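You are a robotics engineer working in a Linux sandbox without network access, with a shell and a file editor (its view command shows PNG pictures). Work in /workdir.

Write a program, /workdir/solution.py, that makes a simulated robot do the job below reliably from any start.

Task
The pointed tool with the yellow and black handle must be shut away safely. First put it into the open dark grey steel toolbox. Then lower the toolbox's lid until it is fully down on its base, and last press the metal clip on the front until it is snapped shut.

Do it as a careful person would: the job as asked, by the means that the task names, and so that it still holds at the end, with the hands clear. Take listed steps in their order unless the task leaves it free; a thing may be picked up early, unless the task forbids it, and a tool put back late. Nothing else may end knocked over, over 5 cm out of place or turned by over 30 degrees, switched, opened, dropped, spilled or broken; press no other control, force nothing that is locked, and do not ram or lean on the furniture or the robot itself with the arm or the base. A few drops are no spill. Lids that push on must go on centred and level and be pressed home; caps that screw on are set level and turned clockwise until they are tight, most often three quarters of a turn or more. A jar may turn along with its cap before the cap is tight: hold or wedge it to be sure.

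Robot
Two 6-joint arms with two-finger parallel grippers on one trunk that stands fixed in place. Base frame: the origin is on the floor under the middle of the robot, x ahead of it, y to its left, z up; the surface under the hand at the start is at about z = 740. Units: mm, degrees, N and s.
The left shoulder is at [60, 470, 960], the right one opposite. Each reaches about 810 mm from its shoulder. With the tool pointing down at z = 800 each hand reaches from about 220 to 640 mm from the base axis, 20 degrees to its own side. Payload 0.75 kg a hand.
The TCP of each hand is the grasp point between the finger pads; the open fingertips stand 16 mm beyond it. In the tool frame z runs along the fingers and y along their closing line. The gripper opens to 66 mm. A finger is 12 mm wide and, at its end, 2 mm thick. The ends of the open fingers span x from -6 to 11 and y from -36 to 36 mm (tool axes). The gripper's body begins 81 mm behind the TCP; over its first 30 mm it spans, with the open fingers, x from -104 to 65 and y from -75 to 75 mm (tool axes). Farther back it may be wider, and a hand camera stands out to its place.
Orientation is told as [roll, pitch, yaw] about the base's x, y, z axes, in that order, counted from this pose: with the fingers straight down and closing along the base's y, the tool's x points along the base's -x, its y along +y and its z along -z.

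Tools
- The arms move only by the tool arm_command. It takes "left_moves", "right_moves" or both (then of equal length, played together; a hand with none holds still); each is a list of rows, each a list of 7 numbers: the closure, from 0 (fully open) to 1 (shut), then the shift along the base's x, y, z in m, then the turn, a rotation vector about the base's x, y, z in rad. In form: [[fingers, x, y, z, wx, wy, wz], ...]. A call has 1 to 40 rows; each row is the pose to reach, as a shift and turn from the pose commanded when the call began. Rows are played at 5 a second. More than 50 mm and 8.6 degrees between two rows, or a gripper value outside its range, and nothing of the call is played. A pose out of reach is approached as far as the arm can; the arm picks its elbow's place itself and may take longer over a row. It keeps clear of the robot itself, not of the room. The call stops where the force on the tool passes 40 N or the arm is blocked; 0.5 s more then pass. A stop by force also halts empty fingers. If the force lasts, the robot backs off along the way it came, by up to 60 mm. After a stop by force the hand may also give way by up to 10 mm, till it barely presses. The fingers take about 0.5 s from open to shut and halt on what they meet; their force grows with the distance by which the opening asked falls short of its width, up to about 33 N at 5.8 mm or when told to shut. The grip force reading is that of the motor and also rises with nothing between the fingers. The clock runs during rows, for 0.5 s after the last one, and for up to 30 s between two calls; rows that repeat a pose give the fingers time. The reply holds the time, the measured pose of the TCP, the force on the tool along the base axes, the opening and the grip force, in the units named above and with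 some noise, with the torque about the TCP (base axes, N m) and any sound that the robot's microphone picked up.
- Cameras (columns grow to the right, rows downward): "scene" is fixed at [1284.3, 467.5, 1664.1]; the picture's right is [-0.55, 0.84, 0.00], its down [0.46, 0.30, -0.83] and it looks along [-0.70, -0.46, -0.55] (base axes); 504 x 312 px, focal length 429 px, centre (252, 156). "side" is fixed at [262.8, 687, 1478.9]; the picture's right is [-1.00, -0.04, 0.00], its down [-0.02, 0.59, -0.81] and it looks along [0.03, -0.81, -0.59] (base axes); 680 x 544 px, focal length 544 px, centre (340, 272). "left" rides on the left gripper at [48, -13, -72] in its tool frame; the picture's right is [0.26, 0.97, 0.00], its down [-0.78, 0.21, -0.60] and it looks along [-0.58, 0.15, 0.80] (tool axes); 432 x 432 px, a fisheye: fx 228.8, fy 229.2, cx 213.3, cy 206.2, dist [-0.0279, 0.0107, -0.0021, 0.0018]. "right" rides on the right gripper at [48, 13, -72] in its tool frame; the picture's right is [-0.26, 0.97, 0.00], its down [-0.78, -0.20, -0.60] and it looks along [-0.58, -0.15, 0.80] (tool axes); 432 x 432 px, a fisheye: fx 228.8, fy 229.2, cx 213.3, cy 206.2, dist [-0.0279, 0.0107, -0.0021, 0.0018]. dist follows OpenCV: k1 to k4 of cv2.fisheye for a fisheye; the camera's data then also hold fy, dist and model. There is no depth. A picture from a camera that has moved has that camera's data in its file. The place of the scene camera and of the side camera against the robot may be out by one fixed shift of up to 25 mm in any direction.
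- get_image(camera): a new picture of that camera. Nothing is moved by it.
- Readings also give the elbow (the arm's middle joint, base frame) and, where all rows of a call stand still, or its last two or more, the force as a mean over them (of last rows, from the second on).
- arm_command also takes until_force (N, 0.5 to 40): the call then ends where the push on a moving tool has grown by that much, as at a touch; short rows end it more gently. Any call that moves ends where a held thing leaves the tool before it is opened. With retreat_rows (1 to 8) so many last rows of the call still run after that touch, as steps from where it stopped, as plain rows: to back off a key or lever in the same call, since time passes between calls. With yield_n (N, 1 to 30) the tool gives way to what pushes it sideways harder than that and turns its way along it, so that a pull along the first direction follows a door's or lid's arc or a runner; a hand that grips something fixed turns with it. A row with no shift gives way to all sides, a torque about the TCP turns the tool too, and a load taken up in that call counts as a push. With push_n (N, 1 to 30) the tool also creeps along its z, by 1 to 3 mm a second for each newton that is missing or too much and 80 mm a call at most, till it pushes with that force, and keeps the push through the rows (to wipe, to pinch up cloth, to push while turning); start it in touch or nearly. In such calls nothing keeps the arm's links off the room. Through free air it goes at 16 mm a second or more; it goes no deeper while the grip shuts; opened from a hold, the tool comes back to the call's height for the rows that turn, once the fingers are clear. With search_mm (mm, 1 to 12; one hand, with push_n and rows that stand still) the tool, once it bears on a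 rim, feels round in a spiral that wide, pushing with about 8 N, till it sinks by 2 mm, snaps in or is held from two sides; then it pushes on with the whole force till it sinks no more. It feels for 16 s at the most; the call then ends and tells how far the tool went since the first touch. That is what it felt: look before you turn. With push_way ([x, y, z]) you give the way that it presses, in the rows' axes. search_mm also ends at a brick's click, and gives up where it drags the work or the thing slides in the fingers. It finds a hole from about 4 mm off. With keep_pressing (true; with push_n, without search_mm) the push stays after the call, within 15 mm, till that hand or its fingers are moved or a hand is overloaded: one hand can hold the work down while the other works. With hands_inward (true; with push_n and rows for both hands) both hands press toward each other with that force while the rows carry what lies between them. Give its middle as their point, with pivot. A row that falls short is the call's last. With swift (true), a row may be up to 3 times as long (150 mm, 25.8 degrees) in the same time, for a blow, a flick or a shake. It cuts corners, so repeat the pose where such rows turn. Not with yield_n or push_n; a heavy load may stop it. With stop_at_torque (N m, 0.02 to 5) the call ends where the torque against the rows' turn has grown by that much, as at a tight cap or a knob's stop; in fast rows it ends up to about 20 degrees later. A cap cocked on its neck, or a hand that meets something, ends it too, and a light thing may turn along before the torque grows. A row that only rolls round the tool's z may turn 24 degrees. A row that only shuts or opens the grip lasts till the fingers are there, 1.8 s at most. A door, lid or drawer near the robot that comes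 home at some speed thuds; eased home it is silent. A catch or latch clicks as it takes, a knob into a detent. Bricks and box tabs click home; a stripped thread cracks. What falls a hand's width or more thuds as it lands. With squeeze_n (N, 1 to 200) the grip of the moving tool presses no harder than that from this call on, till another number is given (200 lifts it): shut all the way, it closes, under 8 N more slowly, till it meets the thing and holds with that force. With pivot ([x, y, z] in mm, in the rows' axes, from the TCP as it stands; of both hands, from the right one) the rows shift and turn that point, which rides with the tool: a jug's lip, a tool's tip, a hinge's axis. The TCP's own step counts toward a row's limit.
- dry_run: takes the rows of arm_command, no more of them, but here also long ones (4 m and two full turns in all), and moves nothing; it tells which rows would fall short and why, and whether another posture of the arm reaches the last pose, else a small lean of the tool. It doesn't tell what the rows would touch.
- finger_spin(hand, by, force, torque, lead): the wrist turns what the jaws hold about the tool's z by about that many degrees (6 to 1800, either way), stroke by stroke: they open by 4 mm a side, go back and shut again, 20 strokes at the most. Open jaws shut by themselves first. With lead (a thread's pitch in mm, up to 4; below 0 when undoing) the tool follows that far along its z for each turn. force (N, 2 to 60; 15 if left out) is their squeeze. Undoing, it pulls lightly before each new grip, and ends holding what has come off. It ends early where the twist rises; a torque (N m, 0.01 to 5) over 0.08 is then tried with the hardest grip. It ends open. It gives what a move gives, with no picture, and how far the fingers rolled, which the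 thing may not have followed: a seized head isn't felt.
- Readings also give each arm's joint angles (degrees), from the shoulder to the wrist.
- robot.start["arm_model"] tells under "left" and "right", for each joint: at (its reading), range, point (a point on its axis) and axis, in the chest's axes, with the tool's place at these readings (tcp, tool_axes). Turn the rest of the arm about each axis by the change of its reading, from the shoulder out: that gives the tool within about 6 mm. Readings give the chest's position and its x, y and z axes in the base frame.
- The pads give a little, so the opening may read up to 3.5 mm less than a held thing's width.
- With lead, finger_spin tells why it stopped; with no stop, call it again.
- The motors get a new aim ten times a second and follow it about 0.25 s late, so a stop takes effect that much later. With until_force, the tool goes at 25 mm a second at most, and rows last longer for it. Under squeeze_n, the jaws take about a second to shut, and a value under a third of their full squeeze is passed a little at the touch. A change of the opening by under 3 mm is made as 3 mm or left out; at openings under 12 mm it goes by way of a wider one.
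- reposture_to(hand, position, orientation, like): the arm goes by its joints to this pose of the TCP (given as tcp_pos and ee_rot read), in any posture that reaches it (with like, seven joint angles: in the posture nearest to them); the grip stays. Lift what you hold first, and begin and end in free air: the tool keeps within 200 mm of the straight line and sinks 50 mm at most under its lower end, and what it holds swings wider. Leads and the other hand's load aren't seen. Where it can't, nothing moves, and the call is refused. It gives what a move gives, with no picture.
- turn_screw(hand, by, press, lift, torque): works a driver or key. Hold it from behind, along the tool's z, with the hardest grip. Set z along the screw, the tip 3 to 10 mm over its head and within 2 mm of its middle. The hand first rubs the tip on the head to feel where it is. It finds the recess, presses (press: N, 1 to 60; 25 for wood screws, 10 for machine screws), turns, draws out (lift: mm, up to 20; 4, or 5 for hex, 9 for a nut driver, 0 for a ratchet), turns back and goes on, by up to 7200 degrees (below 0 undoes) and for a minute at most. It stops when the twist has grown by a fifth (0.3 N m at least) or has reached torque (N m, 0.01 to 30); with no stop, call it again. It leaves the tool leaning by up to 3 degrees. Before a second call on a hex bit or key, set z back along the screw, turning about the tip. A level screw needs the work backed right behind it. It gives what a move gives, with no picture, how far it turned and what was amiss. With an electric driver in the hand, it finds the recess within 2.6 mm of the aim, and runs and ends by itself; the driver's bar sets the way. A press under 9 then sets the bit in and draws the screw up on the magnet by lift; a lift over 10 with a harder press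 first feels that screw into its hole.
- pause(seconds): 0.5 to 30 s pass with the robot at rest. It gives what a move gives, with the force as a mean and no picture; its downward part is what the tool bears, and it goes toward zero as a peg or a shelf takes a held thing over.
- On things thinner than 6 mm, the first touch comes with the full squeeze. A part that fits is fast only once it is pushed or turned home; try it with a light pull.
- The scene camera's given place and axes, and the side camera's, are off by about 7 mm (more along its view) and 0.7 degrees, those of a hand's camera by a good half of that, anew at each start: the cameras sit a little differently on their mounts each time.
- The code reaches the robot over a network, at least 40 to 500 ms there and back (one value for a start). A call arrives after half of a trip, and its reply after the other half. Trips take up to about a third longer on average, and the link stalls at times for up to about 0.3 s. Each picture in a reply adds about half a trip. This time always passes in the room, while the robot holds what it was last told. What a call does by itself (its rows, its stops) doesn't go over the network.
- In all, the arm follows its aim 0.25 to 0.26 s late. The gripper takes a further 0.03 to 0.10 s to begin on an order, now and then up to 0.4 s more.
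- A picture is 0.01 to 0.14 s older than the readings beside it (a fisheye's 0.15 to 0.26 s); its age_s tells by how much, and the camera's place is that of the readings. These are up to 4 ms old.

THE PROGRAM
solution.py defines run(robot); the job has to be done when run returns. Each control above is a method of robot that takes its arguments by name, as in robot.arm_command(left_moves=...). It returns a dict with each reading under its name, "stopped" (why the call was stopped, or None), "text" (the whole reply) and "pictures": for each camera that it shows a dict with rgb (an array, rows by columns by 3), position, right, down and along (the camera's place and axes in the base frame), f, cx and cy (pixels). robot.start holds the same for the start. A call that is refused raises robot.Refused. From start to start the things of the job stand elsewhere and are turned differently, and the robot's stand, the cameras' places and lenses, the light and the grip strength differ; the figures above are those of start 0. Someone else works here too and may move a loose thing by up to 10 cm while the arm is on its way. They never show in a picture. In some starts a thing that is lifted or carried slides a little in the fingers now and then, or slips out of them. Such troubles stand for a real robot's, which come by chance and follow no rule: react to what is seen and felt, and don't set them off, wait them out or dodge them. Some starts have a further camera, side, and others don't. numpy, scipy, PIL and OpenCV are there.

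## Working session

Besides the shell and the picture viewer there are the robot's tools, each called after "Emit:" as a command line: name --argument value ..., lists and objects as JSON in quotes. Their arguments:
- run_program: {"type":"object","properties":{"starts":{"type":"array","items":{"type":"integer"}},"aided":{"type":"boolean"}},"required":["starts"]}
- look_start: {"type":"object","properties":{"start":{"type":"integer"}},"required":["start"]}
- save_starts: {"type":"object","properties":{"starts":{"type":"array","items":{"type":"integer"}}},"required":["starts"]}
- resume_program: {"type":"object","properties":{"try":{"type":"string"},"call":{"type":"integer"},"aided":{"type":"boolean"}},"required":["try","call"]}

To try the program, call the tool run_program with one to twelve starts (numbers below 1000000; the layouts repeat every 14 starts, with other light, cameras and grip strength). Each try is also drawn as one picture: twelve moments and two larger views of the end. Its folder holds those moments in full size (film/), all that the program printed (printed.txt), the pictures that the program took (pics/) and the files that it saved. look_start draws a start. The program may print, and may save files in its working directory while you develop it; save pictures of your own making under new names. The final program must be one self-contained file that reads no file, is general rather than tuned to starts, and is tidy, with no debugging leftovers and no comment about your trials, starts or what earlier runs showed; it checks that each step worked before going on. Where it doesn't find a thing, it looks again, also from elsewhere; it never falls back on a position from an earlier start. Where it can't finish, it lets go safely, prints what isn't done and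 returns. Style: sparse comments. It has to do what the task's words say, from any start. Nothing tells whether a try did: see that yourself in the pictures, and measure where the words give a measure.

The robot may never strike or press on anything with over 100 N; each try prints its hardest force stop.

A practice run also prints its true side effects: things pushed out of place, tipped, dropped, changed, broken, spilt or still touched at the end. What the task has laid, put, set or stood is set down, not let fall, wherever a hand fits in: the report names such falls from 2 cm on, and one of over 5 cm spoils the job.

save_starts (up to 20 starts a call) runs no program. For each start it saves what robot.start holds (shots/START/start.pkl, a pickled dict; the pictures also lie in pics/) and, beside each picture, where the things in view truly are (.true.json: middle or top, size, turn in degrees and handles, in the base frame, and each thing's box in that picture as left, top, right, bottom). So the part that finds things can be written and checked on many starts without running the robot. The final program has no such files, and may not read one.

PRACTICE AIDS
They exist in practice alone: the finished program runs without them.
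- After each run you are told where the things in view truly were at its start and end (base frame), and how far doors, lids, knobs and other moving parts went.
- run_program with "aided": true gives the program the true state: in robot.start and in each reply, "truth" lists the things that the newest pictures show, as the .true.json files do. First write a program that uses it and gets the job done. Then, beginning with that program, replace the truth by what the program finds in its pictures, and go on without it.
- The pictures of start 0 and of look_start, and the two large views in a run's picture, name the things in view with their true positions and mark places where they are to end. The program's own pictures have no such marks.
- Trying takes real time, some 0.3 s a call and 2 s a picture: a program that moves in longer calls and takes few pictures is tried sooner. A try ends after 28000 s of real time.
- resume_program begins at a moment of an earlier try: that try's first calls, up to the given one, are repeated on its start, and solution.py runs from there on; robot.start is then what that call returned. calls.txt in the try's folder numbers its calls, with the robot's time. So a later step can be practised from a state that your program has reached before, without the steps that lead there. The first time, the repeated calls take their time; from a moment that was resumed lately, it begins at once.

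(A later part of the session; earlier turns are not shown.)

View /workdir/v/a.png

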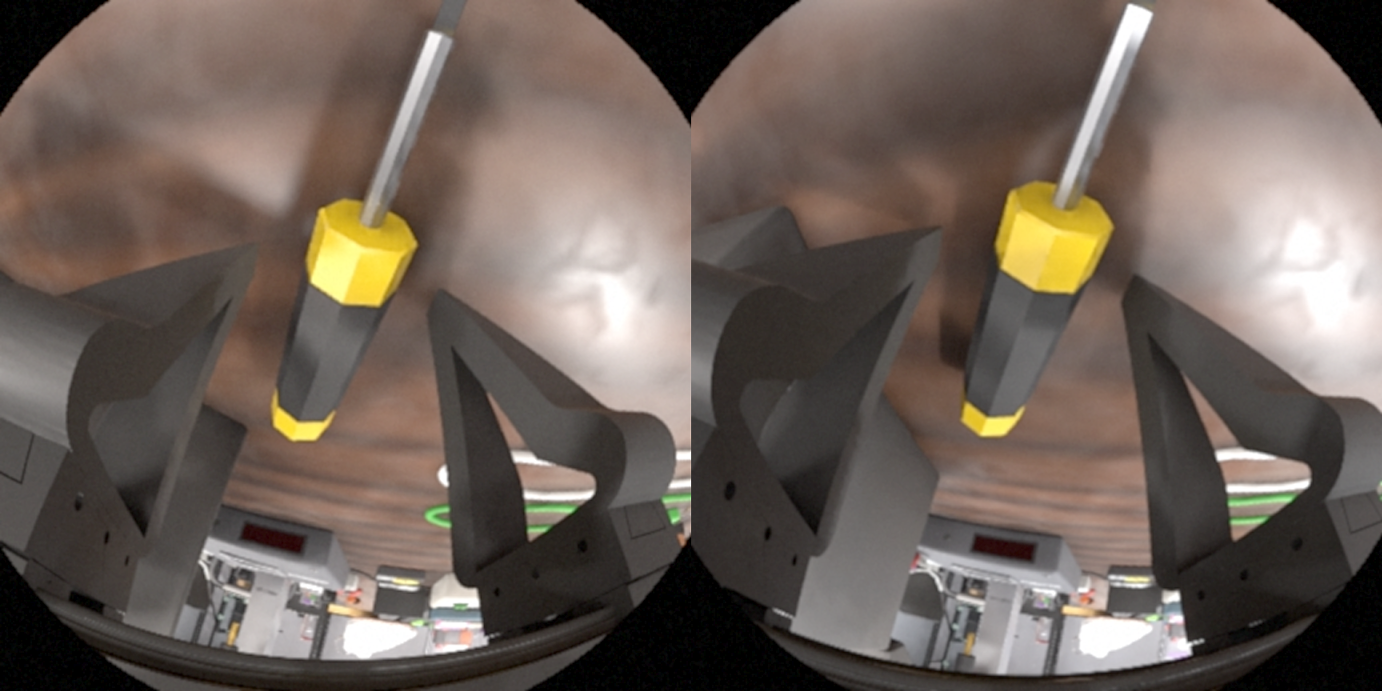

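```bash
cd /workdir && ls && cat mk.sh && cat dbg.py && cat lg.sh && cat src/a_geom.py
```

```text
core.py
dbg.py
dev.py
e1.py
e2.py
e3.py
e4.py
fake.py
lg.sh
lib.py
mk.sh
mont.py
pics
pm.py
runs
shots
solution.py
src
start0
t1.py
t10.py
t11.py
t12.py
t13.py
t14.py
t15.py
t16.py
t17.py
t2.py
t3.py
t4.py
t5.py
t6.py
t7.py
t8.py
t9.py
tab.py
v
cat src/*.py > solution.py; [ "$1" = dbg ] && cat dbg.py >> solution.py; python3 -c "import ast;ast.parse(open('solution.py').read())"; wc -l solution.py


# ---- development shim
import time as _time
np.set_printoptions(suppress=True, linewidth=200, precision=1)
_LOG = open('log.txt', 'w')
def log(*a):
    print(*a, file=_LOG, flush=True)
_T = {}
class _Spy:
    def __init__(s, r): s.r = r; s.start = r.start; s.Refused = r.Refused; s.n = 0; s.t = 0
    def __getattr__(s, k):
        f = getattr(s.r, k)
        def g(**kw):
            r = f(**kw); s.n += 1; s.t = r.get('time_s', s.t)
            tr = r.get('truth') or []
            for t in (tr if isinstance(tr, list) else tr['things']): _T[t['name']] = t
            if r['stopped']: log('   STOP', s.n, r['stopped'][:130])
            for l in r['text'].splitlines():
                if l.startswith('heard'): log('   HEARD', s.n, l)
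            return r
        return g
def _wrap(cls, name, after):
    f = getattr(cls, name)
    def g(*a, **k):
        r = f(*a, **k); after(r, *a, **k); return r
    setattr(cls, name, g)
def _mv(r, s, *poses, **k):
    e = (s.p - poses[-1][0]) if poses else np.zeros(3)
    log(f' {s.robot.n} {s.name[0]} t{s.robot.t:.0f} p{s.p.round()} err{(e @ s.box.R).round()} gap{s.gap:.0f} F{(s.force @ s.box.R).round()} oF{(s.other.force @ s.box.R).round()} st{s.stretch(s.pose):.0f} q{np.degrees(s.q).round()}')
_wrap(Arm, 'move', _mv)
_refit = refit_box
_S = []
def refit_box(view, box, doubt):
    r = _refit(view, box, doubt); _S.append((int(box.lid), round(float(r[2]), 2))); return r
def _sb(r, s, *a, **k):
    log(f'  BOX {s.robot.n} {s.name} {s.box.origin.round()} yaw {np.degrees(s.box.yaw):.1f} tilt {np.degrees(rotvec(s.tilt))} {_S} mount {s.mount} {s.mount_score:.2f}'); _S.clear()
    v = r[0]; im = (255 * (cv2.resize(v.rgb, None, fx=2, fy=2) / 255.) ** .7).astype(np.uint8)
    P = shown_edges(v, s.box, s.p, np.zeros(6), 5)[0]
    for u in (v.pixels(P) + .5) * 2 - .5: cv2.circle(im, (int(round(u[0])), int(round(u[1]))), 1, (0, 255, 0), -1)
    cv2.putText(im, f'{s.robot.n} {s.name}', (5, 30), 0, 1, (0, 255, 0), 2)
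    cv2.imwrite(f'fit_{s.robot.n:03d}_{s.name}.jpg', im[:, :, ::-1])
    import pickle; pickle.dump((v.rgb, v.eye, v.axes, v.f, v.centre, v.bend, v.hand, s.box.origin, s.box.yaw, s.box.lid, s.box.latch), open(f'fit_{s.robot.n:03d}_{s.name}.pkl', 'wb'))
_wrap(Arm, 'sight_box', _sb)
_ft = find_tool
def find_tool(view, prior):
    r = _ft(view, prior)
    log('  TOOL', None if r is None else f'{r[0].round()} {(100 * r[1]).round()} {r[2]:.1f} {0 if view.hand is None else (r[0] - view.hand[0]) @ view.hand[1]}')
    return r
for _n in ('pick', 'hand_over', 'put_down', 'stow_tool', 'lower_lid', 'hold_lid', 'swing_clip', 'snap_clip', 'tool_is_in', 'follow_box'):
    _wrap(Job, _n, lambda r, *a, _n=_n, **k: log('==', _n, r))
def _fi(s, *a):
    log('!!!! FAILED', a); Exception.__init__(s, *a)
Failed.__init__ = _fi
_la = latch_angle
def latch_angle(view, box):
    r = _la(view, box); log('  LATCH', r); return r
_sr = search_box
def search_box(view, *a):
    r = _sr(view, *a); log('  SEARCH', round(float(r[0]), 2), r[1].origin, round(float(np.degrees(r[1].yaw)), 1)); return r
_fb = fit_box
def fit_box(view, box, pivot, sigma, samples):
    r = _fb(view, box, pivot, sigma, samples)
    if not samples: log('  STAY', round(float(r[1]), 2))
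    return r
_wrap(Arm, 'check_hold', lambda r, s: log('  HELD', s.name, s.tool[0], (100 * s.tool[1]).round()))
def _pp(r, s):
    log('  PLACE', r[0], 'z', r[1][:, 2] * 100, 'x', r[1][:, 0] * 100)
    cv2.imwrite('room.png', cv2.resize(np.clip(s.room * 8, 0, 255).astype(np.uint8), None, fx=6, fy=6, interpolation=0))
_wrap(Job, 'plan_place', _pp)
_run = run
def run(robot):
    t = _time.process_time()
    try: _run(_Spy(robot))
    except Exception:
        import traceback; log(traceback.format_exc()); print(traceback.format_exc()[-300:])
    log('cpu', _time.process_time() - t)
# lg.sh run [from-pattern] [to-pattern]
sed 's/np.float64//g; s/array//g; s/\. / /g; s/\.\]/]/g; s/\[ */[/g; s/  */ /g; s/ mount.*//' runs/$1/log.txt | sed -n "/${2:-.}/,/${3:-^cpu}/p" | cut -c1-150
import contextlib
import itertools

import cv2
import numpy as np
from scipy.optimize import least_squares
from scipy.spatial import ConvexHull
from scipy.spatial.transform import Rotation

TABLE = 740.0
AHEAD, LEFT, UP = np.eye(3)
DOWN = np.diag([-1.0, 1.0, -1.0])
rad = np.radians
norm = np.linalg.norm


class Failed(Exception):
    pass


# ---------------------------------------------------------------- geometry

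def unit(v):
    return np.asarray(v, float) / norm(v, axis=-1, keepdims=True)


def rot(v):
    return Rotation.from_rotvec(v).as_matrix()


def rotvec(R):
    return Rotation.from_matrix(R).as_rotvec()


def frame(z, x):
    """Hand orientation with the fingers along z and the camera's side toward x."""
    z = unit(z)
    y = unit(np.cross(z, x))
    return np.column_stack([np.cross(y, z), y, z])


def astride(axis, z):
    """Hand orientation with the camera's side along axis and the fingers about along z."""
    y = unit(np.cross(z, axis))
    return np.column_stack([axis, y, np.cross(axis, y)])


def block(xs, ys, zs):
    return np.array(list(itertools.product(xs, ys, zs)), float)


def faces(corners):
    return np.unique(ConvexHull(corners).equations.round(5), axis=0)


def hidden(points, eye, solids, grow=-1.0):
    """Which points a convex solid hides from the eye."""
    out = np.zeros(len(points), bool)
    for planes in solids:
        a = points @ planes[:, :3].T + planes[:, 3] - grow
        b = planes[:, :3] @ eye + planes[:, 3] - grow
        t = a / np.where(np.abs(a - b) < 1e-9, 1e-9, a - b)
        enter = np.where(a > 0, np.where(b > 0, 2, t), 0).max(1)
        leave = np.where(b > 0, t, 1).min(1)
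        out |= enter < leave
    return out


def hand_parts(gap):
    """Corners of the gripper's convex parts in the tool frame."""
    parts = [block((-32, 26), (-75, 75), (-115, -81)), block((-104, -30), (-28, 28), (-135, -81)),
             block((-35, 35), (-35, 35), (-230, -111))]
    for side in (-1, 1):
        inner = gap / 2
        finger = np.vstack([block((-6, 11), (inner, inner + 2), (16,)),
                            block((-21, 22), (inner + 3, inner + 38), (-48, -81))])
        parts.append(finger * [1, side, 1])
    return parts


# Toolbox frame: origin under its middle, x from the front to the hinge, y to the left, z up.
HALF_X, HALF_Y, RIM, WALL = 105.0, 230.0, 135.0, 4.0
LID_OPEN, LATCH_OPEN = 105.0, 70.0
LID_PROFILE = [(0, 0), (210, 0), (210, 22), (165, 55), (45, 55), (0, 22)]
LATCH_Y, LATCH_HALF = -66.0, 18.0


def on_lid(out, y, up, angle):
    c, s = np.cos(rad(angle)), np.sin(rad(angle))
    return np.array([HALF_X - out * c + up * s, y, RIM + 1 + out * s + up * c])


def on_latch(out, y, front, angle):
    c, s = np.cos(rad(angle)), np.sin(rad(angle))
    return np.array([-HALF_X - 3 - out * s - front * c, LATCH_Y + y, 60 + out * c - front * s])


def loop(corners):
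    return list(zip(corners, list(corners[1:]) + [corners[0]]))


def along_lines(lines, step):
    points, ways = [], []
    for a, b in np.array(lines, float):
        n = max(2, int(norm(b - a) / step))
        points.append(a + (b - a) * ((np.arange(n) + 0.5) / n)[:, None])
        ways.append(np.tile(unit(b - a), (n, 1)))
    return np.vstack(points), np.vstack(ways)


def latch_lines(angle):
    w = LATCH_HALF
    plate = [(on_latch(0, y, 8, angle), on_latch(89, y, 8, angle)) for y in (-w, w)]
    return plate + loop([on_latch(91, y, f, angle) for y, f in ((-w, -2), (w, -2), (w, 18), (-w, 18))])


class Toolbox:
    def __init__(self, origin, yaw, lid=LID_OPEN, latch=LATCH_OPEN):
        self.origin, self.yaw, self.lid, self.latch = np.array(origin, float), yaw, lid, latch
        self.R = rot(UP * yaw)

    def moved(self, shift, turn=0.0):
        return Toolbox(self.origin + shift, self.yaw + turn, self.lid, self.latch)

    def world(self, p):
        return np.asarray(p, float) @ self.R.T + self.origin

    def local(self, p):
        return (np.asarray(p, float) - self.origin) @ self.R

    def parts(self):
        X, Y, Z = (-HALF_X, HALF_X), (-HALF_Y, HALF_Y), (0, RIM)
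        parts = [block(X, Y, (0, WALL))]
        for s in (-1, 1):
            parts.append(block((s * HALF_X, s * (HALF_X - WALL)), Y, Z))
            parts.append(block(X, (s * HALF_Y, s * (HALF_Y - WALL)), Z))
        parts.append(np.array([on_lid(out, y, up, self.lid) for out, up in LID_PROFILE for y in Y]))
        latch = block((0, 94), (-LATCH_HALF, LATCH_HALF), (5, 11))
        return parts + [np.array([on_latch(*p, self.latch) for p in latch])]

    def solids(self):
        return [faces(corners) for corners in self.parts()]

    def obstacles(self):
        base = block((-HALF_X, HALF_X), (-HALF_Y, HALF_Y), (0, RIM))
        handle = [on_lid(*p, self.lid) for p in block((95, 115), (-65, 65), (55, 92))]
        return [faces(self.world(corners)) for corners in [base, handle, *self.parts()[-2:]]]

    def outline(self, eye, step):
        """Points on the edges that show from the eye, and the edges' directions, in the box frame."""
        X, Y = HALF_X, HALF_Y
        plan = np.array([(-X, -Y), (-X, Y), (X, Y), (X, -Y)])
        lines = [((*p, 0), (*p, RIM)) for p in plan]
        lines += loop([(*p, 0) for p in plan]) + loop([(*p, RIM) for p in plan])
        lines += loop([(*(p - np.sign(p) * WALL), WALL) for p in plan])
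        ends = [[on_lid(out, y, up, self.lid) for out, up in LID_PROFILE] for y in (-Y, Y)]
        lines += loop(ends[0]) + loop(ends[1]) + list(zip(*ends))[1:]
        small = loop([(-X, y, z) for y, z in ((-152, 7), (-28, 7), (-28, 27), (-152, 27))])
        small += latch_lines(self.latch)
        points, ways = (np.vstack(v) for v in zip(along_lines(lines, step), along_lines(small, step / 2)))
        shown = ~hidden(points, self.local(eye), self.solids())
        return points[shown], ways[shown]
```

```bash
cd /workdir && cat src/b_view.py
```

```text
# ---------------------------------------------------------------- pictures

def disc(radius):
    return cv2.getStructuringElement(cv2.MORPH_ELLIPSE, (2 * radius + 1,) * 2)


def widened(image, spread):
    return cv2.GaussianBlur(cv2.dilate(image, disc(spread)), (0, 0), 0.7 * spread) if spread else image


class View:
    """A picture with its camera; for a hand camera also the hand's pose and opening."""
    BINS = 12

    def __init__(self, picture, hand=None, mount=(0, 0, 0)):
        self.rgb = np.asarray(picture["rgb"])
        self.eye = np.array(picture["position"], float)
        self.axes = np.array([picture[k] for k in ("right", "down", "along")], float)
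        self.f = np.array([picture["f"], picture.get("fy", picture["f"])])
        self.centre = np.array([picture["cx"], picture["cy"]]) - 0.5
        self.bend = picture["dist"] if picture.get("model") == "fisheye" else None
        self.hand = hand
        if hand is not None:
            self.eye += hand[1] @ mount
        self.size = np.array(self.rgb.shape[1::-1])
        self._edges = {}

    def turn(self, tilt):
        """Turns the hand and its camera about the TCP."""
        p, R, gap = self.hand
        self.eye, self.axes, self.hand = p + tilt @ (self.eye - p), self.axes @ tilt.T, (p, tilt @ R, gap)

    def _stretch(self, angle):
        return 1 + np.polyval([*self.bend[::-1], 0], angle ** 2)

    def pixels(self, points):
        q = (points - self.eye) @ self.axes.T
        if self.bend is None:
            return self.centre + self.f * q[..., :2] / np.maximum(q[..., 2:], 1)
        r = norm(q[..., :2], axis=-1, keepdims=True) + 1e-9
        angle = np.arctan2(r, q[..., 2:])
        return self.centre + self.f * q[..., :2] / r * angle * self._stretch(angle)

    def rays(self, pixels):
        xy = (np.asarray(pixels, float) - self.centre) / self.f
        r = norm(xy, axis=-1, keepdims=True) + 1e-9
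        angle = np.arctan(r) if self.bend is None else r
        if self.bend is not None:
            for _ in range(6):
                angle = r / self._stretch(angle)
        return np.concatenate([xy / r * np.sin(angle), np.cos(angle)], -1) @ self.axes

    def sees(self, points):
        px = self.pixels(points)
        ok = ((px > 2) & (px < self.size - 3)).all(-1)
        if self.hand is not None:
            p, R, gap = self.hand
            ok &= norm((px - self.centre) / self.f, axis=-1) < 0.98
            ok &= ~hidden((points - p) @ R, (self.eye - p) @ R, [faces(c) for c in hand_parts(gap)], 3)
        return ok

    def edges(self, spread=0):
        """Edge strength from 0 to 1 for each direction of the edge's normal."""
        if spread not in self._edges:
            if spread:
                maps = [widened(m, spread) for m in self.edges()]
            else:
                r, g, b = cv2.split(np.log(cv2.GaussianBlur(self.rgb.astype(np.float32), (0, 0), 0.8) + 20))
                tones = cv2.merge([(r + g + b) / 3, r - g, 0.7 * (g - b)])
                gx, gy = (cv2.Sobel(tones, -1, *d, scale=0.125) for d in ((1, 0), (0, 1)))
                angles = np.arange(self.BINS) * np.pi / self.BINS
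                slope = [np.sqrt(cv2.GaussianBlur(((gx * np.cos(a) + gy * np.sin(a)) ** 2).sum(2), (0, 0), 0.7))
                         for a in angles]
                maps = []
                for i, across in enumerate(slope):
                    lengthwise = slope[i - self.BINS // 2]
                    maps.append(np.maximum(across - 1.5 * lengthwise, 0) / (across + 0.025))
            self._edges[spread] = np.array(maps, np.float32)
        return self._edges[spread]

    def trace(self, points, ways):
        """Pixels of edge points, their normals in the picture and the normals' bins."""
        px = self.pixels(points)
        way = self.pixels(points + ways) - px
        angle = np.arctan2(way[..., 0], -way[..., 1])
        bins = np.rint(angle / np.pi * self.BINS).astype(int) % self.BINS
        return px, np.stack([np.cos(angle), np.sin(angle)], -1), bins

    def edge_at(self, px, bins, spread=0):
        at = np.clip(px, 0, self.size - 1.001)
        x, y = at[..., 0].astype(int), at[..., 1].astype(int)
        u, v = at[..., 0] - x, at[..., 1] - y
        m = self.edges(spread)
        value = ((m[bins, y, x] * (1 - u) + m[bins, y, x + 1] * u) * (1 - v)
                 + (m[bins, y + 1, x] * (1 - u) + m[bins, y + 1, x + 1] * u) * v)
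        return value * (at == px).all(-1)

    def match(self, points, ways, spread=0):
        px, _, bins = self.trace(points, ways)
        return self.edge_at(px, bins, spread).mean(-1)


# ---------------------------------------------------------------- finding the toolbox

CELL = 5.0


def displaced(points, ways, pivot, move):
    """Turns by move[3:] about the pivot and shifts by move[:3]; move may be a batch."""
    R = np.swapaxes(rot(move[..., 3:]), -1, -2)
    return (points - pivot) @ R + pivot + move[..., None, :3], ways @ R


def shown_edges(view, box, pivot, move, step):
    back = rot(-move[3:])
    points, ways = box.outline(back @ (view.eye - pivot - move[:3]) + pivot, step)
    points, ways = box.world(points), ways @ box.R.T
    ok = view.sees(displaced(points, ways, pivot, move)[0])
    return points[ok], ways[ok]


def snap(view, points, ways, pivot, move, sigma):
    """Pulls the model's edges onto the picture's."""
    for reach in (6, 4, 3, 2, 2):
        px, normals, bins = view.trace(*displaced(points, ways, pivot, move))
        steps = np.arange(-reach, reach + 0.1, 0.5)
        found = view.edge_at(px[:, None] + normals[:, None] * steps[:, None], bins[:, None])
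        weight = found ** 4 * np.exp(-(steps / reach) ** 2)
        near = np.abs(steps - steps[weight.argmax(1)][:, None]) <= 1.5
        offset = (weight * near) @ steps / ((weight * near).sum(1) + 1e-9)
        trust = (found * near).max(1) ** 2
        nudged = view.pixels(displaced(points, ways, pivot, move + 0.01 * np.diag(sigma))[0])
        J = (((nudged - px) * normals).sum(-1) / 0.01).T
        change = np.zeros(6)
        for _ in range(5):
            w = trust / (1 + ((offset - J @ change) / (0.3 * reach)) ** 2) ** 2 / 2
            change = np.linalg.solve(J.T * w @ J + np.eye(6), J.T * w @ offset - move / sigma)
        move = move + change * sigma
    return move


def fit_box(view, box, pivot, sigma, samples):
    """The displacement, within about sigma, that lays the box model on the picture, and its score."""
    random = np.random.default_rng(0)
    points, ways = shown_edges(view, box, pivot, np.zeros(6), 20)
    if len(points) < 25:
        return np.zeros(6), 0.0
    moves = np.zeros((1, 6))
    if samples:
        for spread, width, keep in ((6, 1.0, 100), (4, 0.3, 60), (2, 0.15, 40)):
            moves = moves[np.arange(samples) % len(moves)] + random.normal(size=(samples, 6)) * sigma * width
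            score = view.match(*displaced(points, ways, pivot, moves), spread) - 0.002 * ((moves / sigma) ** 2).sum(1)
            moves = moves[np.argsort(-score)[:keep]]
        moves = moves[:36:3]
    points, ways = shown_edges(view, box, pivot, moves[0], 10)
    moves = np.array([snap(view, points, ways, pivot, m, sigma) for m in moves])
    score = view.match(*displaced(points, ways, pivot, moves)) - 0.002 * ((moves / sigma) ** 2).sum(1)
    move = moves[score.argmax()]
    points, ways = shown_edges(view, box, pivot, move, 6)
    move = snap(view, points, ways, pivot, move, sigma)
    return move, view.match(*displaced(points, ways, pivot, move))


def search_box(view, lid=LID_OPEN, latch=LATCH_OPEN):
    """Score and place of the toolbox, anywhere ahead of the robot."""
    places = block(np.arange(300, 720, 12), np.arange(-400, 330, 12), (TABLE,))
    guesses = []
    for yaw in rad(np.arange(-75, 76, 4)):
        box = Toolbox(places.mean(0), yaw, lid, latch)
        points, ways = box.outline(view.eye, 30)
        score = view.match(places[:, None] + points @ box.R.T, ways @ box.R.T, 2)
        guesses.append((score.max(), places[score.argmax()], yaw))
    found = []
    for _, place, yaw in sorted(guesses, key=lambda g: -g[0])[:6]:
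        box = Toolbox(place, yaw, lid, latch)
        move, score = fit_box(view, box, place + UP * RIM, np.r_[20, 20, 15, rad([0.8, 0.8, 3])], 300)
        found.append((score, box.moved(move[:3], move[5])))
    return max(found, key=lambda f: f[0])


def refit_box(view, box, doubt):
    """The box as it lies against this hand's readings, the hand's angular error, and the score."""
    move, score = fit_box(view, box, view.hand[0], np.r_[[doubt] * 3, rad([3.5] * 3)], 2500)
    tilt = rot(-move[3:])
    return box.moved(tilt @ move[:3]), tilt, score


def latch_angle(view, box):
    def score(angle):
        points, ways = along_lines(latch_lines(angle), 3)
        points = box.world(points)
        return view.match(points, ways @ box.R.T, 1)

    return max(np.arange(0.0, 90, 2), key=score)


def floor_room(view, box):
    """For each cell of the box's floor, the distance to the nearest thing that lies there."""
    xs, ys = np.arange(-HALF_X, HALF_X, CELL), np.arange(-HALF_Y, HALF_Y, CELL)
    cells = block(xs + CELL / 2, ys + CELL / 2, (WALL + 2,))
    shown = view.sees(box.world(cells)) & ~hidden(cells, box.local(view.eye), box.solids(), 1.5)
    px = np.clip(np.rint(view.pixels(box.world(cells))), 0, view.size - 1).astype(int)
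    tone = np.log(cv2.GaussianBlur(view.rgb.astype(np.float32), (0, 0), 1.0)[px[:, 1], px[:, 0]] + 20)
    tone -= np.median(tone[shown], axis=0) if shown.any() else 0
    taken = shown & ((tone.mean(1) > 0.45) | (np.ptp(tone, axis=1) > 0.25))
    room = cv2.distanceTransform(np.uint8(~taken).reshape(len(xs), -1), cv2.DIST_L2, 5) * CELL
    return np.where(shown.reshape(room.shape), room, np.minimum(room, 16))


# ---------------------------------------------------------------- finding the fingers

FINGER_EDGES = np.array([[(6.4, 0.3, 16), (-0.6, 0.3, 16)], [(-0.6, 0.3, 16), (-21.6, 5.6, -45.6)],
                         [(8.6, 3, 15.5), (18.1, 22.5, -30.8)], [(0.3, 2.6, -8.3), (-16.1, 7, -55.4)]])
FINGER_HOLES = block((12.7, 0.8, -11.1), (7.9,), (-62.3,))


def fit_mount(view):
    """How far the hand's camera sits off its given place (tool axes), from the open fingers, and the score."""
    p, R, gap = view.hand
    edges, holes = (np.vstack([(part + LEFT * gap / 2) * [1, side, 1] for side in (1, -1)]) @ R.T + p
                    for part in (FINGER_EDGES, FINGER_HOLES))
    points, ways = along_lines(edges, 3)
    grey = np.log(view.rgb.astype(np.float32).mean(2) + 10)
    filled = cv2.morphologyEx(cv2.GaussianBlur(grey, (0, 0), 1.2), cv2.MORPH_CLOSE, disc(6))
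    dark = cv2.GaussianBlur(filled - grey, (0, 0), 1.5).clip(0)
    dark /= dark + 0.25
    sigma = np.r_[5, 5, 5, rad([0.25] * 3)]
    random, moves = np.random.default_rng(0), np.zeros((1, 6))
    for spread, width, samples, keep in ((4, 1, 4000, 100), (2, 0.2, 2000, 50), (1, 0.08, 1000, 20), (0, 0.04, 500, 1)):
        moves = moves[np.arange(samples) % len(moves)] + random.normal(size=(samples, 6)) * sigma * width
        px = np.float32(view.pixels(displaced(holes, holes, view.eye, moves)[0]))
        score = (view.match(*displaced(points, 0.3 * ways, view.eye, moves), spread)
                 + 0.7 * cv2.remap(widened(dark, spread), px, None, cv2.INTER_LINEAR).mean(1)
                 - 0.003 * ((moves / sigma) ** 2).sum(1))
        moves = moves[np.argsort(-score)[:keep]]
    return -moves[0, :3] @ R, score.max()


# ---------------------------------------------------------------- finding the tool

HANDLE_RADIUS, CAP_LENGTH, CAP_SPAN, TIP = 11.5, 18.0, 72.0, 105.0


def yellow_spots(view):
    """Direction and solid angle of each yellow patch."""
    r, g, b = cv2.split(cv2.GaussianBlur(view.rgb.astype(np.float32), (0, 0), 0.7))
    yellow = (np.minimum(r, g) - b - 0.5 * np.abs(r - g)) / (np.maximum(r, g) + 15)
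    count, labels, stats, _ = cv2.connectedComponentsWithStats((yellow > 0.19).astype(np.uint8))
    spots = []
    for i in np.flatnonzero(stats[1:, cv2.CC_STAT_AREA] >= 6) + 1:
        ys, xs = np.nonzero(labels == i)
        peak = np.percentile(yellow[ys, xs], 85)
        if peak > 0.26:
            px = np.column_stack([xs, ys])[yellow[ys, xs] > 0.5 * peak]
            rays = view.rays(px)
            areas = norm(np.cross(view.rays(px + [1, 0]) - rays, view.rays(px + [0, 1]) - rays), axis=1)
            spots.append((unit(areas @ rays), areas.sum()))
    return spots


def cap_look(eye, centre, outward):
    """Direction and solid angle that a cap of the handle shows."""
    across = frame(outward, outward[[1, 2, 0]] * [1, -1, 2] + 0.1)[:, :2]
    turn = np.linspace(0, 2 * np.pi, 32, endpoint=False)
    ring = np.column_stack([np.cos(turn), np.sin(turn)]) @ across.T
    points = centre + np.vstack([ring * HANDLE_RADIUS, outward * CAP_LENGTH / 2]) - eye
    facing = np.vstack([ring * 2 * CAP_LENGTH / len(turn), outward * HANDLE_RADIUS]) * np.pi * HANDLE_RADIUS
    areas = np.maximum(-(facing * points).sum(1), 0) / norm(points, axis=1) ** 3 + 1e-12
    return unit(areas @ unit(points)), areas.sum()


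def lying(height, doubt):
    return lambda middle, axis: [(middle[2] - height) / doubt, axis[2] / 0.08]


def near(place, way, doubt, turn):
    return lambda middle, axis: [*(middle - place) / doubt, *np.cross(axis, way) / rad(turn)]


def held(hand, place, way):
    p, R = hand
    return lambda middle, axis: [*((middle - p) @ R - place) / [20, 1.5, 8], *np.cross(axis @ R, way) / rad([2, 15, 2])]


def find_tool(view, prior):
    """The handle that best fits the picture and the prior, as (middle, direction to the tip, cost), or None."""
    grey = cv2.GaussianBlur(view.rgb.astype(np.float32).max(2), (0, 0), 0.7)
    pixel = 1 / view.f[0]
    spots = [(ray, area, view.eye + ray * np.sqrt(430 / area)) for ray, area in yellow_spots(view)]
    best = None
    for pair in itertools.combinations(spots, 2):
        (ray0, area0, at0), (ray1, area1, at1) = pair
        depth = CAP_SPAN / norm(ray0 - ray1)
        if not (0.06 < area0 / area1 < 16 and 0.3 < norm((at0 + at1) / 2 - view.eye) / depth < 2.5):
            continue
        slack = 0.6 * pixel + 0.6 / depth
        spread = 0.07 + 1.2 * pixel / np.sqrt(min(area0, area1))

        def misfit(x):
            axis = unit(x[3:])
            out = [[10 * (norm(x[3:]) - 1)], prior(x[:3], axis)]
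            for (ray, area, _), side in zip(pair, (-1, 1)):
                seen, size = cap_look(view.eye, x[:3] + side * axis * CAP_SPAN / 2, side * axis)
                lack = np.log((np.sqrt(size) + pixel) ** 2 / area) / spread
                # Glare or a finger may take away part of a cap.
                out += [(seen - ray) / slack, [min(lack, np.arcsinh(lack))]]
            return np.concatenate(out)

        way = unit(ray1 - ray0) if norm(at1 - at0) > 130 else unit(at1 - at0)
        fit = least_squares(misfit, np.r_[(at0 + at1) / 2, way], x_scale=[20, 20, 20, 0.3, 0.3, 0.3], max_nfev=25)
        middle, axis = fit.x[:3], unit(fit.x[3:])
        facing = np.cross(axis, unit(np.cross(view.eye - middle, axis))) * HANDLE_RADIUS
        line = view.pixels(middle + facing + np.array([-36, 36, -16, -8, 0, 8, 16])[:, None] * axis)
        tone = grey[tuple(np.clip(np.rint(line), 0, view.size - 1).astype(int).T[::-1])]
        dark = np.median(tone[2:]) / tone[:2].max()
        cost = 2 * fit.cost + (max(dark - 0.45, 0) / 0.08) ** 2
        if cost < (best[2] if best else 16):
            best = middle, axis * shaft_side(view, middle, axis), cost
    return best


def shaft_side(view, middle, axis):
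    """1 if the shaft leaves the handle along axis, -1 if against it."""
    across = unit(np.cross(axis, middle - view.eye))
    scores = []
    for side in (1, -1):
        line = middle + side * np.linspace(52, 84, 12)[:, None] * axis
        scores.append(max(view.match(np.vstack([line + (s - 3) * across, line + (s + 3) * across]), axis)
                          for s in np.arange(-3, 3.1)))
    return 1 if scores[0] >= scores[1] else -1
```

```bash
cd /workdir && cat src/c_arm.py
```

```text
# ---------------------------------------------------------------- the arms

CAMERA_BODY = block((20, 66), (-35, 35), (-112, -58))
TABLE_TOP = faces(block((-900, 1500), (-1500, 1500), (0, TABLE)))
PLATFORM = faces(block((-400, 185), (-700, 700), (0, 835)))


def skin(gap):
    """Points all over the hand, in the tool frame."""
    parts = hand_parts(gap) + [CAMERA_BODY]
    lines = [pair for corners in parts for pair in itertools.combinations(corners, 2)]
    return np.vstack(parts + [along_lines(lines, 28)[0]])


def clearance(points, solids):
    return min((points @ planes[:, :3].T + planes[:, 3]).max(1).min() for planes in solids)


def over(value, limit, scale):
    return (np.maximum(value - limit, 0) / scale) ** 2


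def backed(pose, by):
    return pose[0] - by * pose[1][:, 2], pose[1]


def raised(pose, by):
    return pose[0] + by * UP, pose[1]


class Arm:
    JOINTS = [0, 1, 3, 4, 5, 6]

    def __init__(self, robot, name):
        self.robot, self.name = robot, name
        model = robot.start["arm_model"][name]
        chest = np.array(robot.start["chest position"])
        self.zero, self.limits = rad(model["at"])[self.JOINTS], rad(model["range"])[self.JOINTS]
        self.pivots = np.array(model["point"])[self.JOINTS] + chest
        self.axes = unit(np.array(model["axis"])[self.JOINTS])
        self.zero_pose = np.array(model["tcp"]) + chest, frame(model["tool_axes"][2], model["tool_axes"][0])
        self.shoulder = self.pivots[1]
        self.side = np.sign(self.shoulder[1])
        self.other = None
        self.box = None  # the toolbox as it lies against this arm's readings
        self.tilt = np.eye(3)  # turns the orientation that is read into the true one
        self.tool = None  # middle and direction of the held tool, in the tool frame
        self.mount, self.mount_score = np.zeros(3), 0.45
        self.heard = ""
        self.read(robot.start)
        self.grip = float(np.clip(1 - self.gap / 66, 0, 1))
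        view = View(robot.start["pictures"][name])
        self.camera = (view.eye - self.p) @ self.R, view.axes @ self.R

    def read(self, reply):
        self.p = np.array(reply[self.name + "_tcp_pos"], float)
        self.R = Rotation.from_euler("xyz", reply[self.name + "_ee_rot"], degrees=True).as_matrix() @ DOWN
        self.q = rad(reply[self.name + "_joint angles"])[self.JOINTS]
        self.gap = reply[self.name + "_finger_gap"]
        self.force = np.array(reply[self.name + "_contact_force"], float)

    @property
    def pose(self):
        return self.p, self.R

    def forward(self, q):
        R, shift, pivots, axes = np.eye(3), np.zeros(3), [], []
        for pivot, axis, turn in zip(self.pivots, self.axes, rot(self.axes * (q - self.zero)[:, None])):
            pivots.append(R @ pivot + shift)
            axes.append(R @ axis)
            shift, R = shift + R @ (pivot - turn @ pivot), R @ turn
        return R @ self.zero_pose[0] + shift, R @ self.zero_pose[1], np.array(pivots), np.array(axes)

    def stretch(self, pose):
        return norm(backed(pose, 200)[0] - self.shoulder)

    def posture(self, pose, q=None):
        """Joint angles for a pose, or None."""
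        if self.stretch(pose) > 602:
            return None
        q = np.r_[self.q[0], rad([10, 90]), self.q[3:]] if q is None else q
        for _ in range(50):
            p, R, pivots, axes = self.forward(q)
            miss = np.r_[pose[0] - p, 200 * rotvec(pose[1] @ R.T)]
            if norm(miss) < 2:
                if q[4] < 0:
                    q = np.r_[q[:3], q[3] + np.pi, -q[4], q[5] + np.pi]
                q = (q + np.pi) % (2 * np.pi) - np.pi
                fine = (q > self.limits[:, 0] + 0.03).all() and (q < self.limits[:, 1] - 0.03).all() and q[4] > 0.2
                return q if fine else None
            J = np.vstack([np.cross(axes, p - pivots).T, 200 * axes.T])
            step = np.linalg.solve(J.T @ J + 100 * np.eye(6), J.T @ miss)
            q = q + step * min(1, 0.5 / np.abs(step).max())
        return None

    def strain(self, pose):
        """A cost that grows toward the end of the reach and toward the joints' limits."""
        q = self.posture(pose)
        if q is None:
            return np.inf
        room = np.degrees(min((q - self.limits[:, 0]).min(), (self.limits[:, 1] - q).min(), q[4] - 0.2))
        return over(self.stretch(pose), 500, 25) + over(25, room, 8)

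    def solids(self):
        parts = [corners @ self.R.T + self.p for corners in hand_parts(self.gap) + [CAMERA_BODY]]
        joints = self.forward(self.q)[2][[1, 2, 4]]
        cube = block(*[(-30, 30)] * 3)
        parts += [np.vstack([a + cube, b + cube]) for a, b in zip(joints, joints[1:])]
        return [faces(corners) for corners in parts]

    def route(self, pose):
        """Poses that lead to the given one through free air."""
        goal = self.posture(pose)
        if goal is None:
            raise Failed(f"the {self.name} arm cannot reach where it has to go")
        solids = [TABLE_TOP, PLATFORM, *self.box.obstacles(), *self.other.solids()]
        points = skin(66 if self.tool is None else self.gap)
        if self.tool is not None:
            points = np.vstack([points, self.tool[0] + np.linspace(-55, TIP, 9)[:, None] * self.tool[1]])
        shares = np.linspace(0, 1, 17)[1:-1]
        ends = [clearance(points @ R.T + p, solids) for p, R in (self.pose, pose)]
        wanted = np.minimum(45, np.minimum(ends[0] + 150 * shares, ends[1] + 150 * shares[::-1]) - 10)
        turns = [self.forward(self.q + (goal - self.q) * s)[1] for s in shares]
        inward = unit((self.shoulder - (self.p + pose[0]) / 2) * [1, 1, 0])
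        best = -25, None
        for lift, draw in sorted(itertools.product((0, 50, 110, 180, -50), (0, 60, 130, -60)), key=norm):
            poses, q, spare = [], self.q, 0
            for s, R, want in zip(shares, turns, wanted):
                p = self.p + (pose[0] - self.p) * s + np.sin(np.pi * s) ** 0.7 * (lift * UP + draw * inward)
                last, q = q, self.posture((p, R), q)
                if q is None or np.abs(q - last).max() > 0.8:
                    break
                poses.append((p, R))
                spare = min(spare, clearance(points @ R.T + p, solids) - want)
            else:
                if spare > best[0] and np.abs(q - goal).max() < 0.8:
                    best = spare, poses + [pose]
                    if spare == 0:
                        break
        if best[1] is None:
            raise Failed(f"the {self.name} arm finds no free way")
        return best[1]

    def move(self, *poses, grip=None, step=30, rest=2, **options):
        """Goes in straight lines through the poses. Tells whether the call ran to its end.

        Rows are taken from the measured pose, so the lead that the soft joints need is carried over.
        """
        self.grip = self.grip if grip is None else grip
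        way = [self.pose]
        for p, R in poses:
            p0, R0 = way[-1]
            turn = rotvec(R @ R0.T)
            n = int(max(norm(p - p0) / step, norm(turn) / rad(7))) + 1
            way += [(p0 + (p - p0) * i / n, rot(turn * i / n) @ R0) for i in range(1, n + 1)]
        way += [way[-1]] * rest
        for first in range(0, len(way) - 1, 40):
            (p0, R0), *part = way[first:first + 41]
            rows = [[self.grip, *((p - p0) / 1000).tolist(), *rotvec(R @ R0.T).tolist()] for p, R in part]
            reply = self.robot.arm_command(**{self.name + "_moves": rows}, **options)
            self.read(reply)
            self.other.read(reply)
            self.heard += " ".join(line for line in reply["text"].splitlines() if line.startswith("heard"))
            for arm in (self, self.other):
                if arm.tool is not None and arm.gap < 12:
                    arm.tool = None
                    raise Failed("the tool slipped out of the fingers")
            if reply["stopped"]:
                return False
        return True

    def settle(self, pose, within=3, tries=3):
        for _ in range(tries):
            if norm(self.p - pose[0]) < within and norm(rotvec(pose[1] @ self.R.T)) < rad(within / 2 + 0.5):
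                break
            self.move(pose, step=12)
        return norm(self.p - pose[0])

    def go(self, pose, within=4, **options):
        self.move(pose, **options)
        if self.settle(pose, within) > 25:
            raise Failed(f"the {self.name} arm is held up")

    def travel(self, pose, within=10, grip=None):
        for _ in range(3):
            self.move(*self.route(pose), grip=grip, step=36)
            if norm(self.p - pose[0]) < 45:
                return self.go(pose, within) if norm(self.p - pose[0]) > within else None
        raise Failed(f"the {self.name} arm is held up")

    def fingers(self, grip, squeeze=200):
        self.move(grip=grip, rest=6, squeeze_n=squeeze)

    def withdraw(self):
        """Lets go of anything but the tool and backs out of where the hand works."""
        if self.tool is None and self.grip > 0.4:
            self.fingers(0.35)
        self.move(raised(self.pose, 110) if self.p[2] < TABLE + 120 else backed(self.pose, 70), step=20)

    def look(self):
        picture = self.robot.get_image(camera=self.name)["pictures"][self.name]
        view = View(picture)
        self.R = rot(rotvec(view.axes.T @ self.camera[1]))
        self.p = view.eye - self.R @ self.camera[0]
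        hand = self.p, self.R, self.gap
        if self.gap > 60 and self.mount_score < 0.95:
            mount, score = fit_mount(View(picture, hand))
            if score > self.mount_score:
                self.mount, self.mount_score = mount, score
        return View(picture, hand, self.mount)

    def sight_box(self, doubt=12, lids=None):
        """Looks, and lays this arm's box on the picture. Gives the view, set right, and whether the box fits."""
        view = self.look()
        guesses = [Toolbox(self.box.origin, self.box.yaw, lid, self.box.latch) for lid in lids or [self.box.lid]]
        box, tilt, score = max((refit_box(view, guess, doubt) for guess in guesses), key=lambda fit: fit[2])
        fits = score > 0.27
        self.box, self.tilt = (box, tilt) if fits else (self.box, np.eye(3))
        self.other.box.lid = self.box.lid
        view.turn(self.tilt)
        return view, fits

    def aim(self, p, R):
        """The pose to ask for, so that the hand stands as given in the box frame."""
        return self.box.world(p), self.tilt.T @ self.box.R @ R

    def pointing_at(self, target, back, side=None):
        """A pose that aims the fingers at a point from above, leaning as the reach needs."""
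        outward = unit((target - self.shoulder) * [1, 1, 0])
        upright = frame(-UP, -outward if side is None else side)
        options = []
        for lean in range(0, 61, 10):
            pose = backed((target, rot(np.cross(outward, UP) * rad(lean)) @ upright), back)
            options.append(((lean / 15) ** 2, [pose], pose))
        return self.choose(options, "where it has to go")

    def easiest(self, options):
        """Of options (cost, poses, choice), the least sum of cost and strain, and its choice."""
        best = np.inf, None
        for cost, poses, choice in sorted(options, key=lambda option: option[0]):
            if cost + over(max(map(self.stretch, poses)), 500, 25) < best[0]:
                cost += max(map(self.strain, poses))
                if cost < best[0]:
                    best = cost, choice
        return best

    def choose(self, options, what):
        choice = self.easiest(options)[1]
        if choice is None:
            raise Failed(f"the {self.name} arm cannot reach {what}")
        return choice

    def hold(self, middle, axis):
        self.tool = (middle - self.p) @ self.R * [1, 0, 1], unit(axis @ self.R * [1, 0, 1])

    def check_hold(self):
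        """Measures how the tool lies in the fingers."""
        view = self.look()
        seen = find_tool(view, held(self.pose, *self.tool))
        if seen is not None:
            self.hold(seen[0], seen[1] * np.sign(seen[1] @ self.R @ self.tool[1]))

    def grasp(self, middle, axis):
        self.fingers(1.0)
        if not 16 < self.gap < 27:
            self.fingers(0.2)
            raise Failed(f"the {self.name} hand missed the tool")
        self.hold(middle, axis)

    def release(self, grip):
        self.tool = None
        self.fingers(grip)

    def laying(self, way, roll=0):
        """The hand's orientation, from above, in which the held tool lies level and points this way."""
        return rot(way * rad(roll)) @ astride(way, -UP) @ astride(self.tool[1], UP).T

    def lay(self, pose):
        """Lowers the tool from just above the pose, lets go and lifts the fingers off it."""
        for _ in range(2):
            if not self.move(pose, step=5) or self.p[2] < pose[0][2] + 5 or self.force[2] > 15:
                break
        self.release(0.45)
        self.move(raised(self.pose, 35), step=10, rest=0)
```

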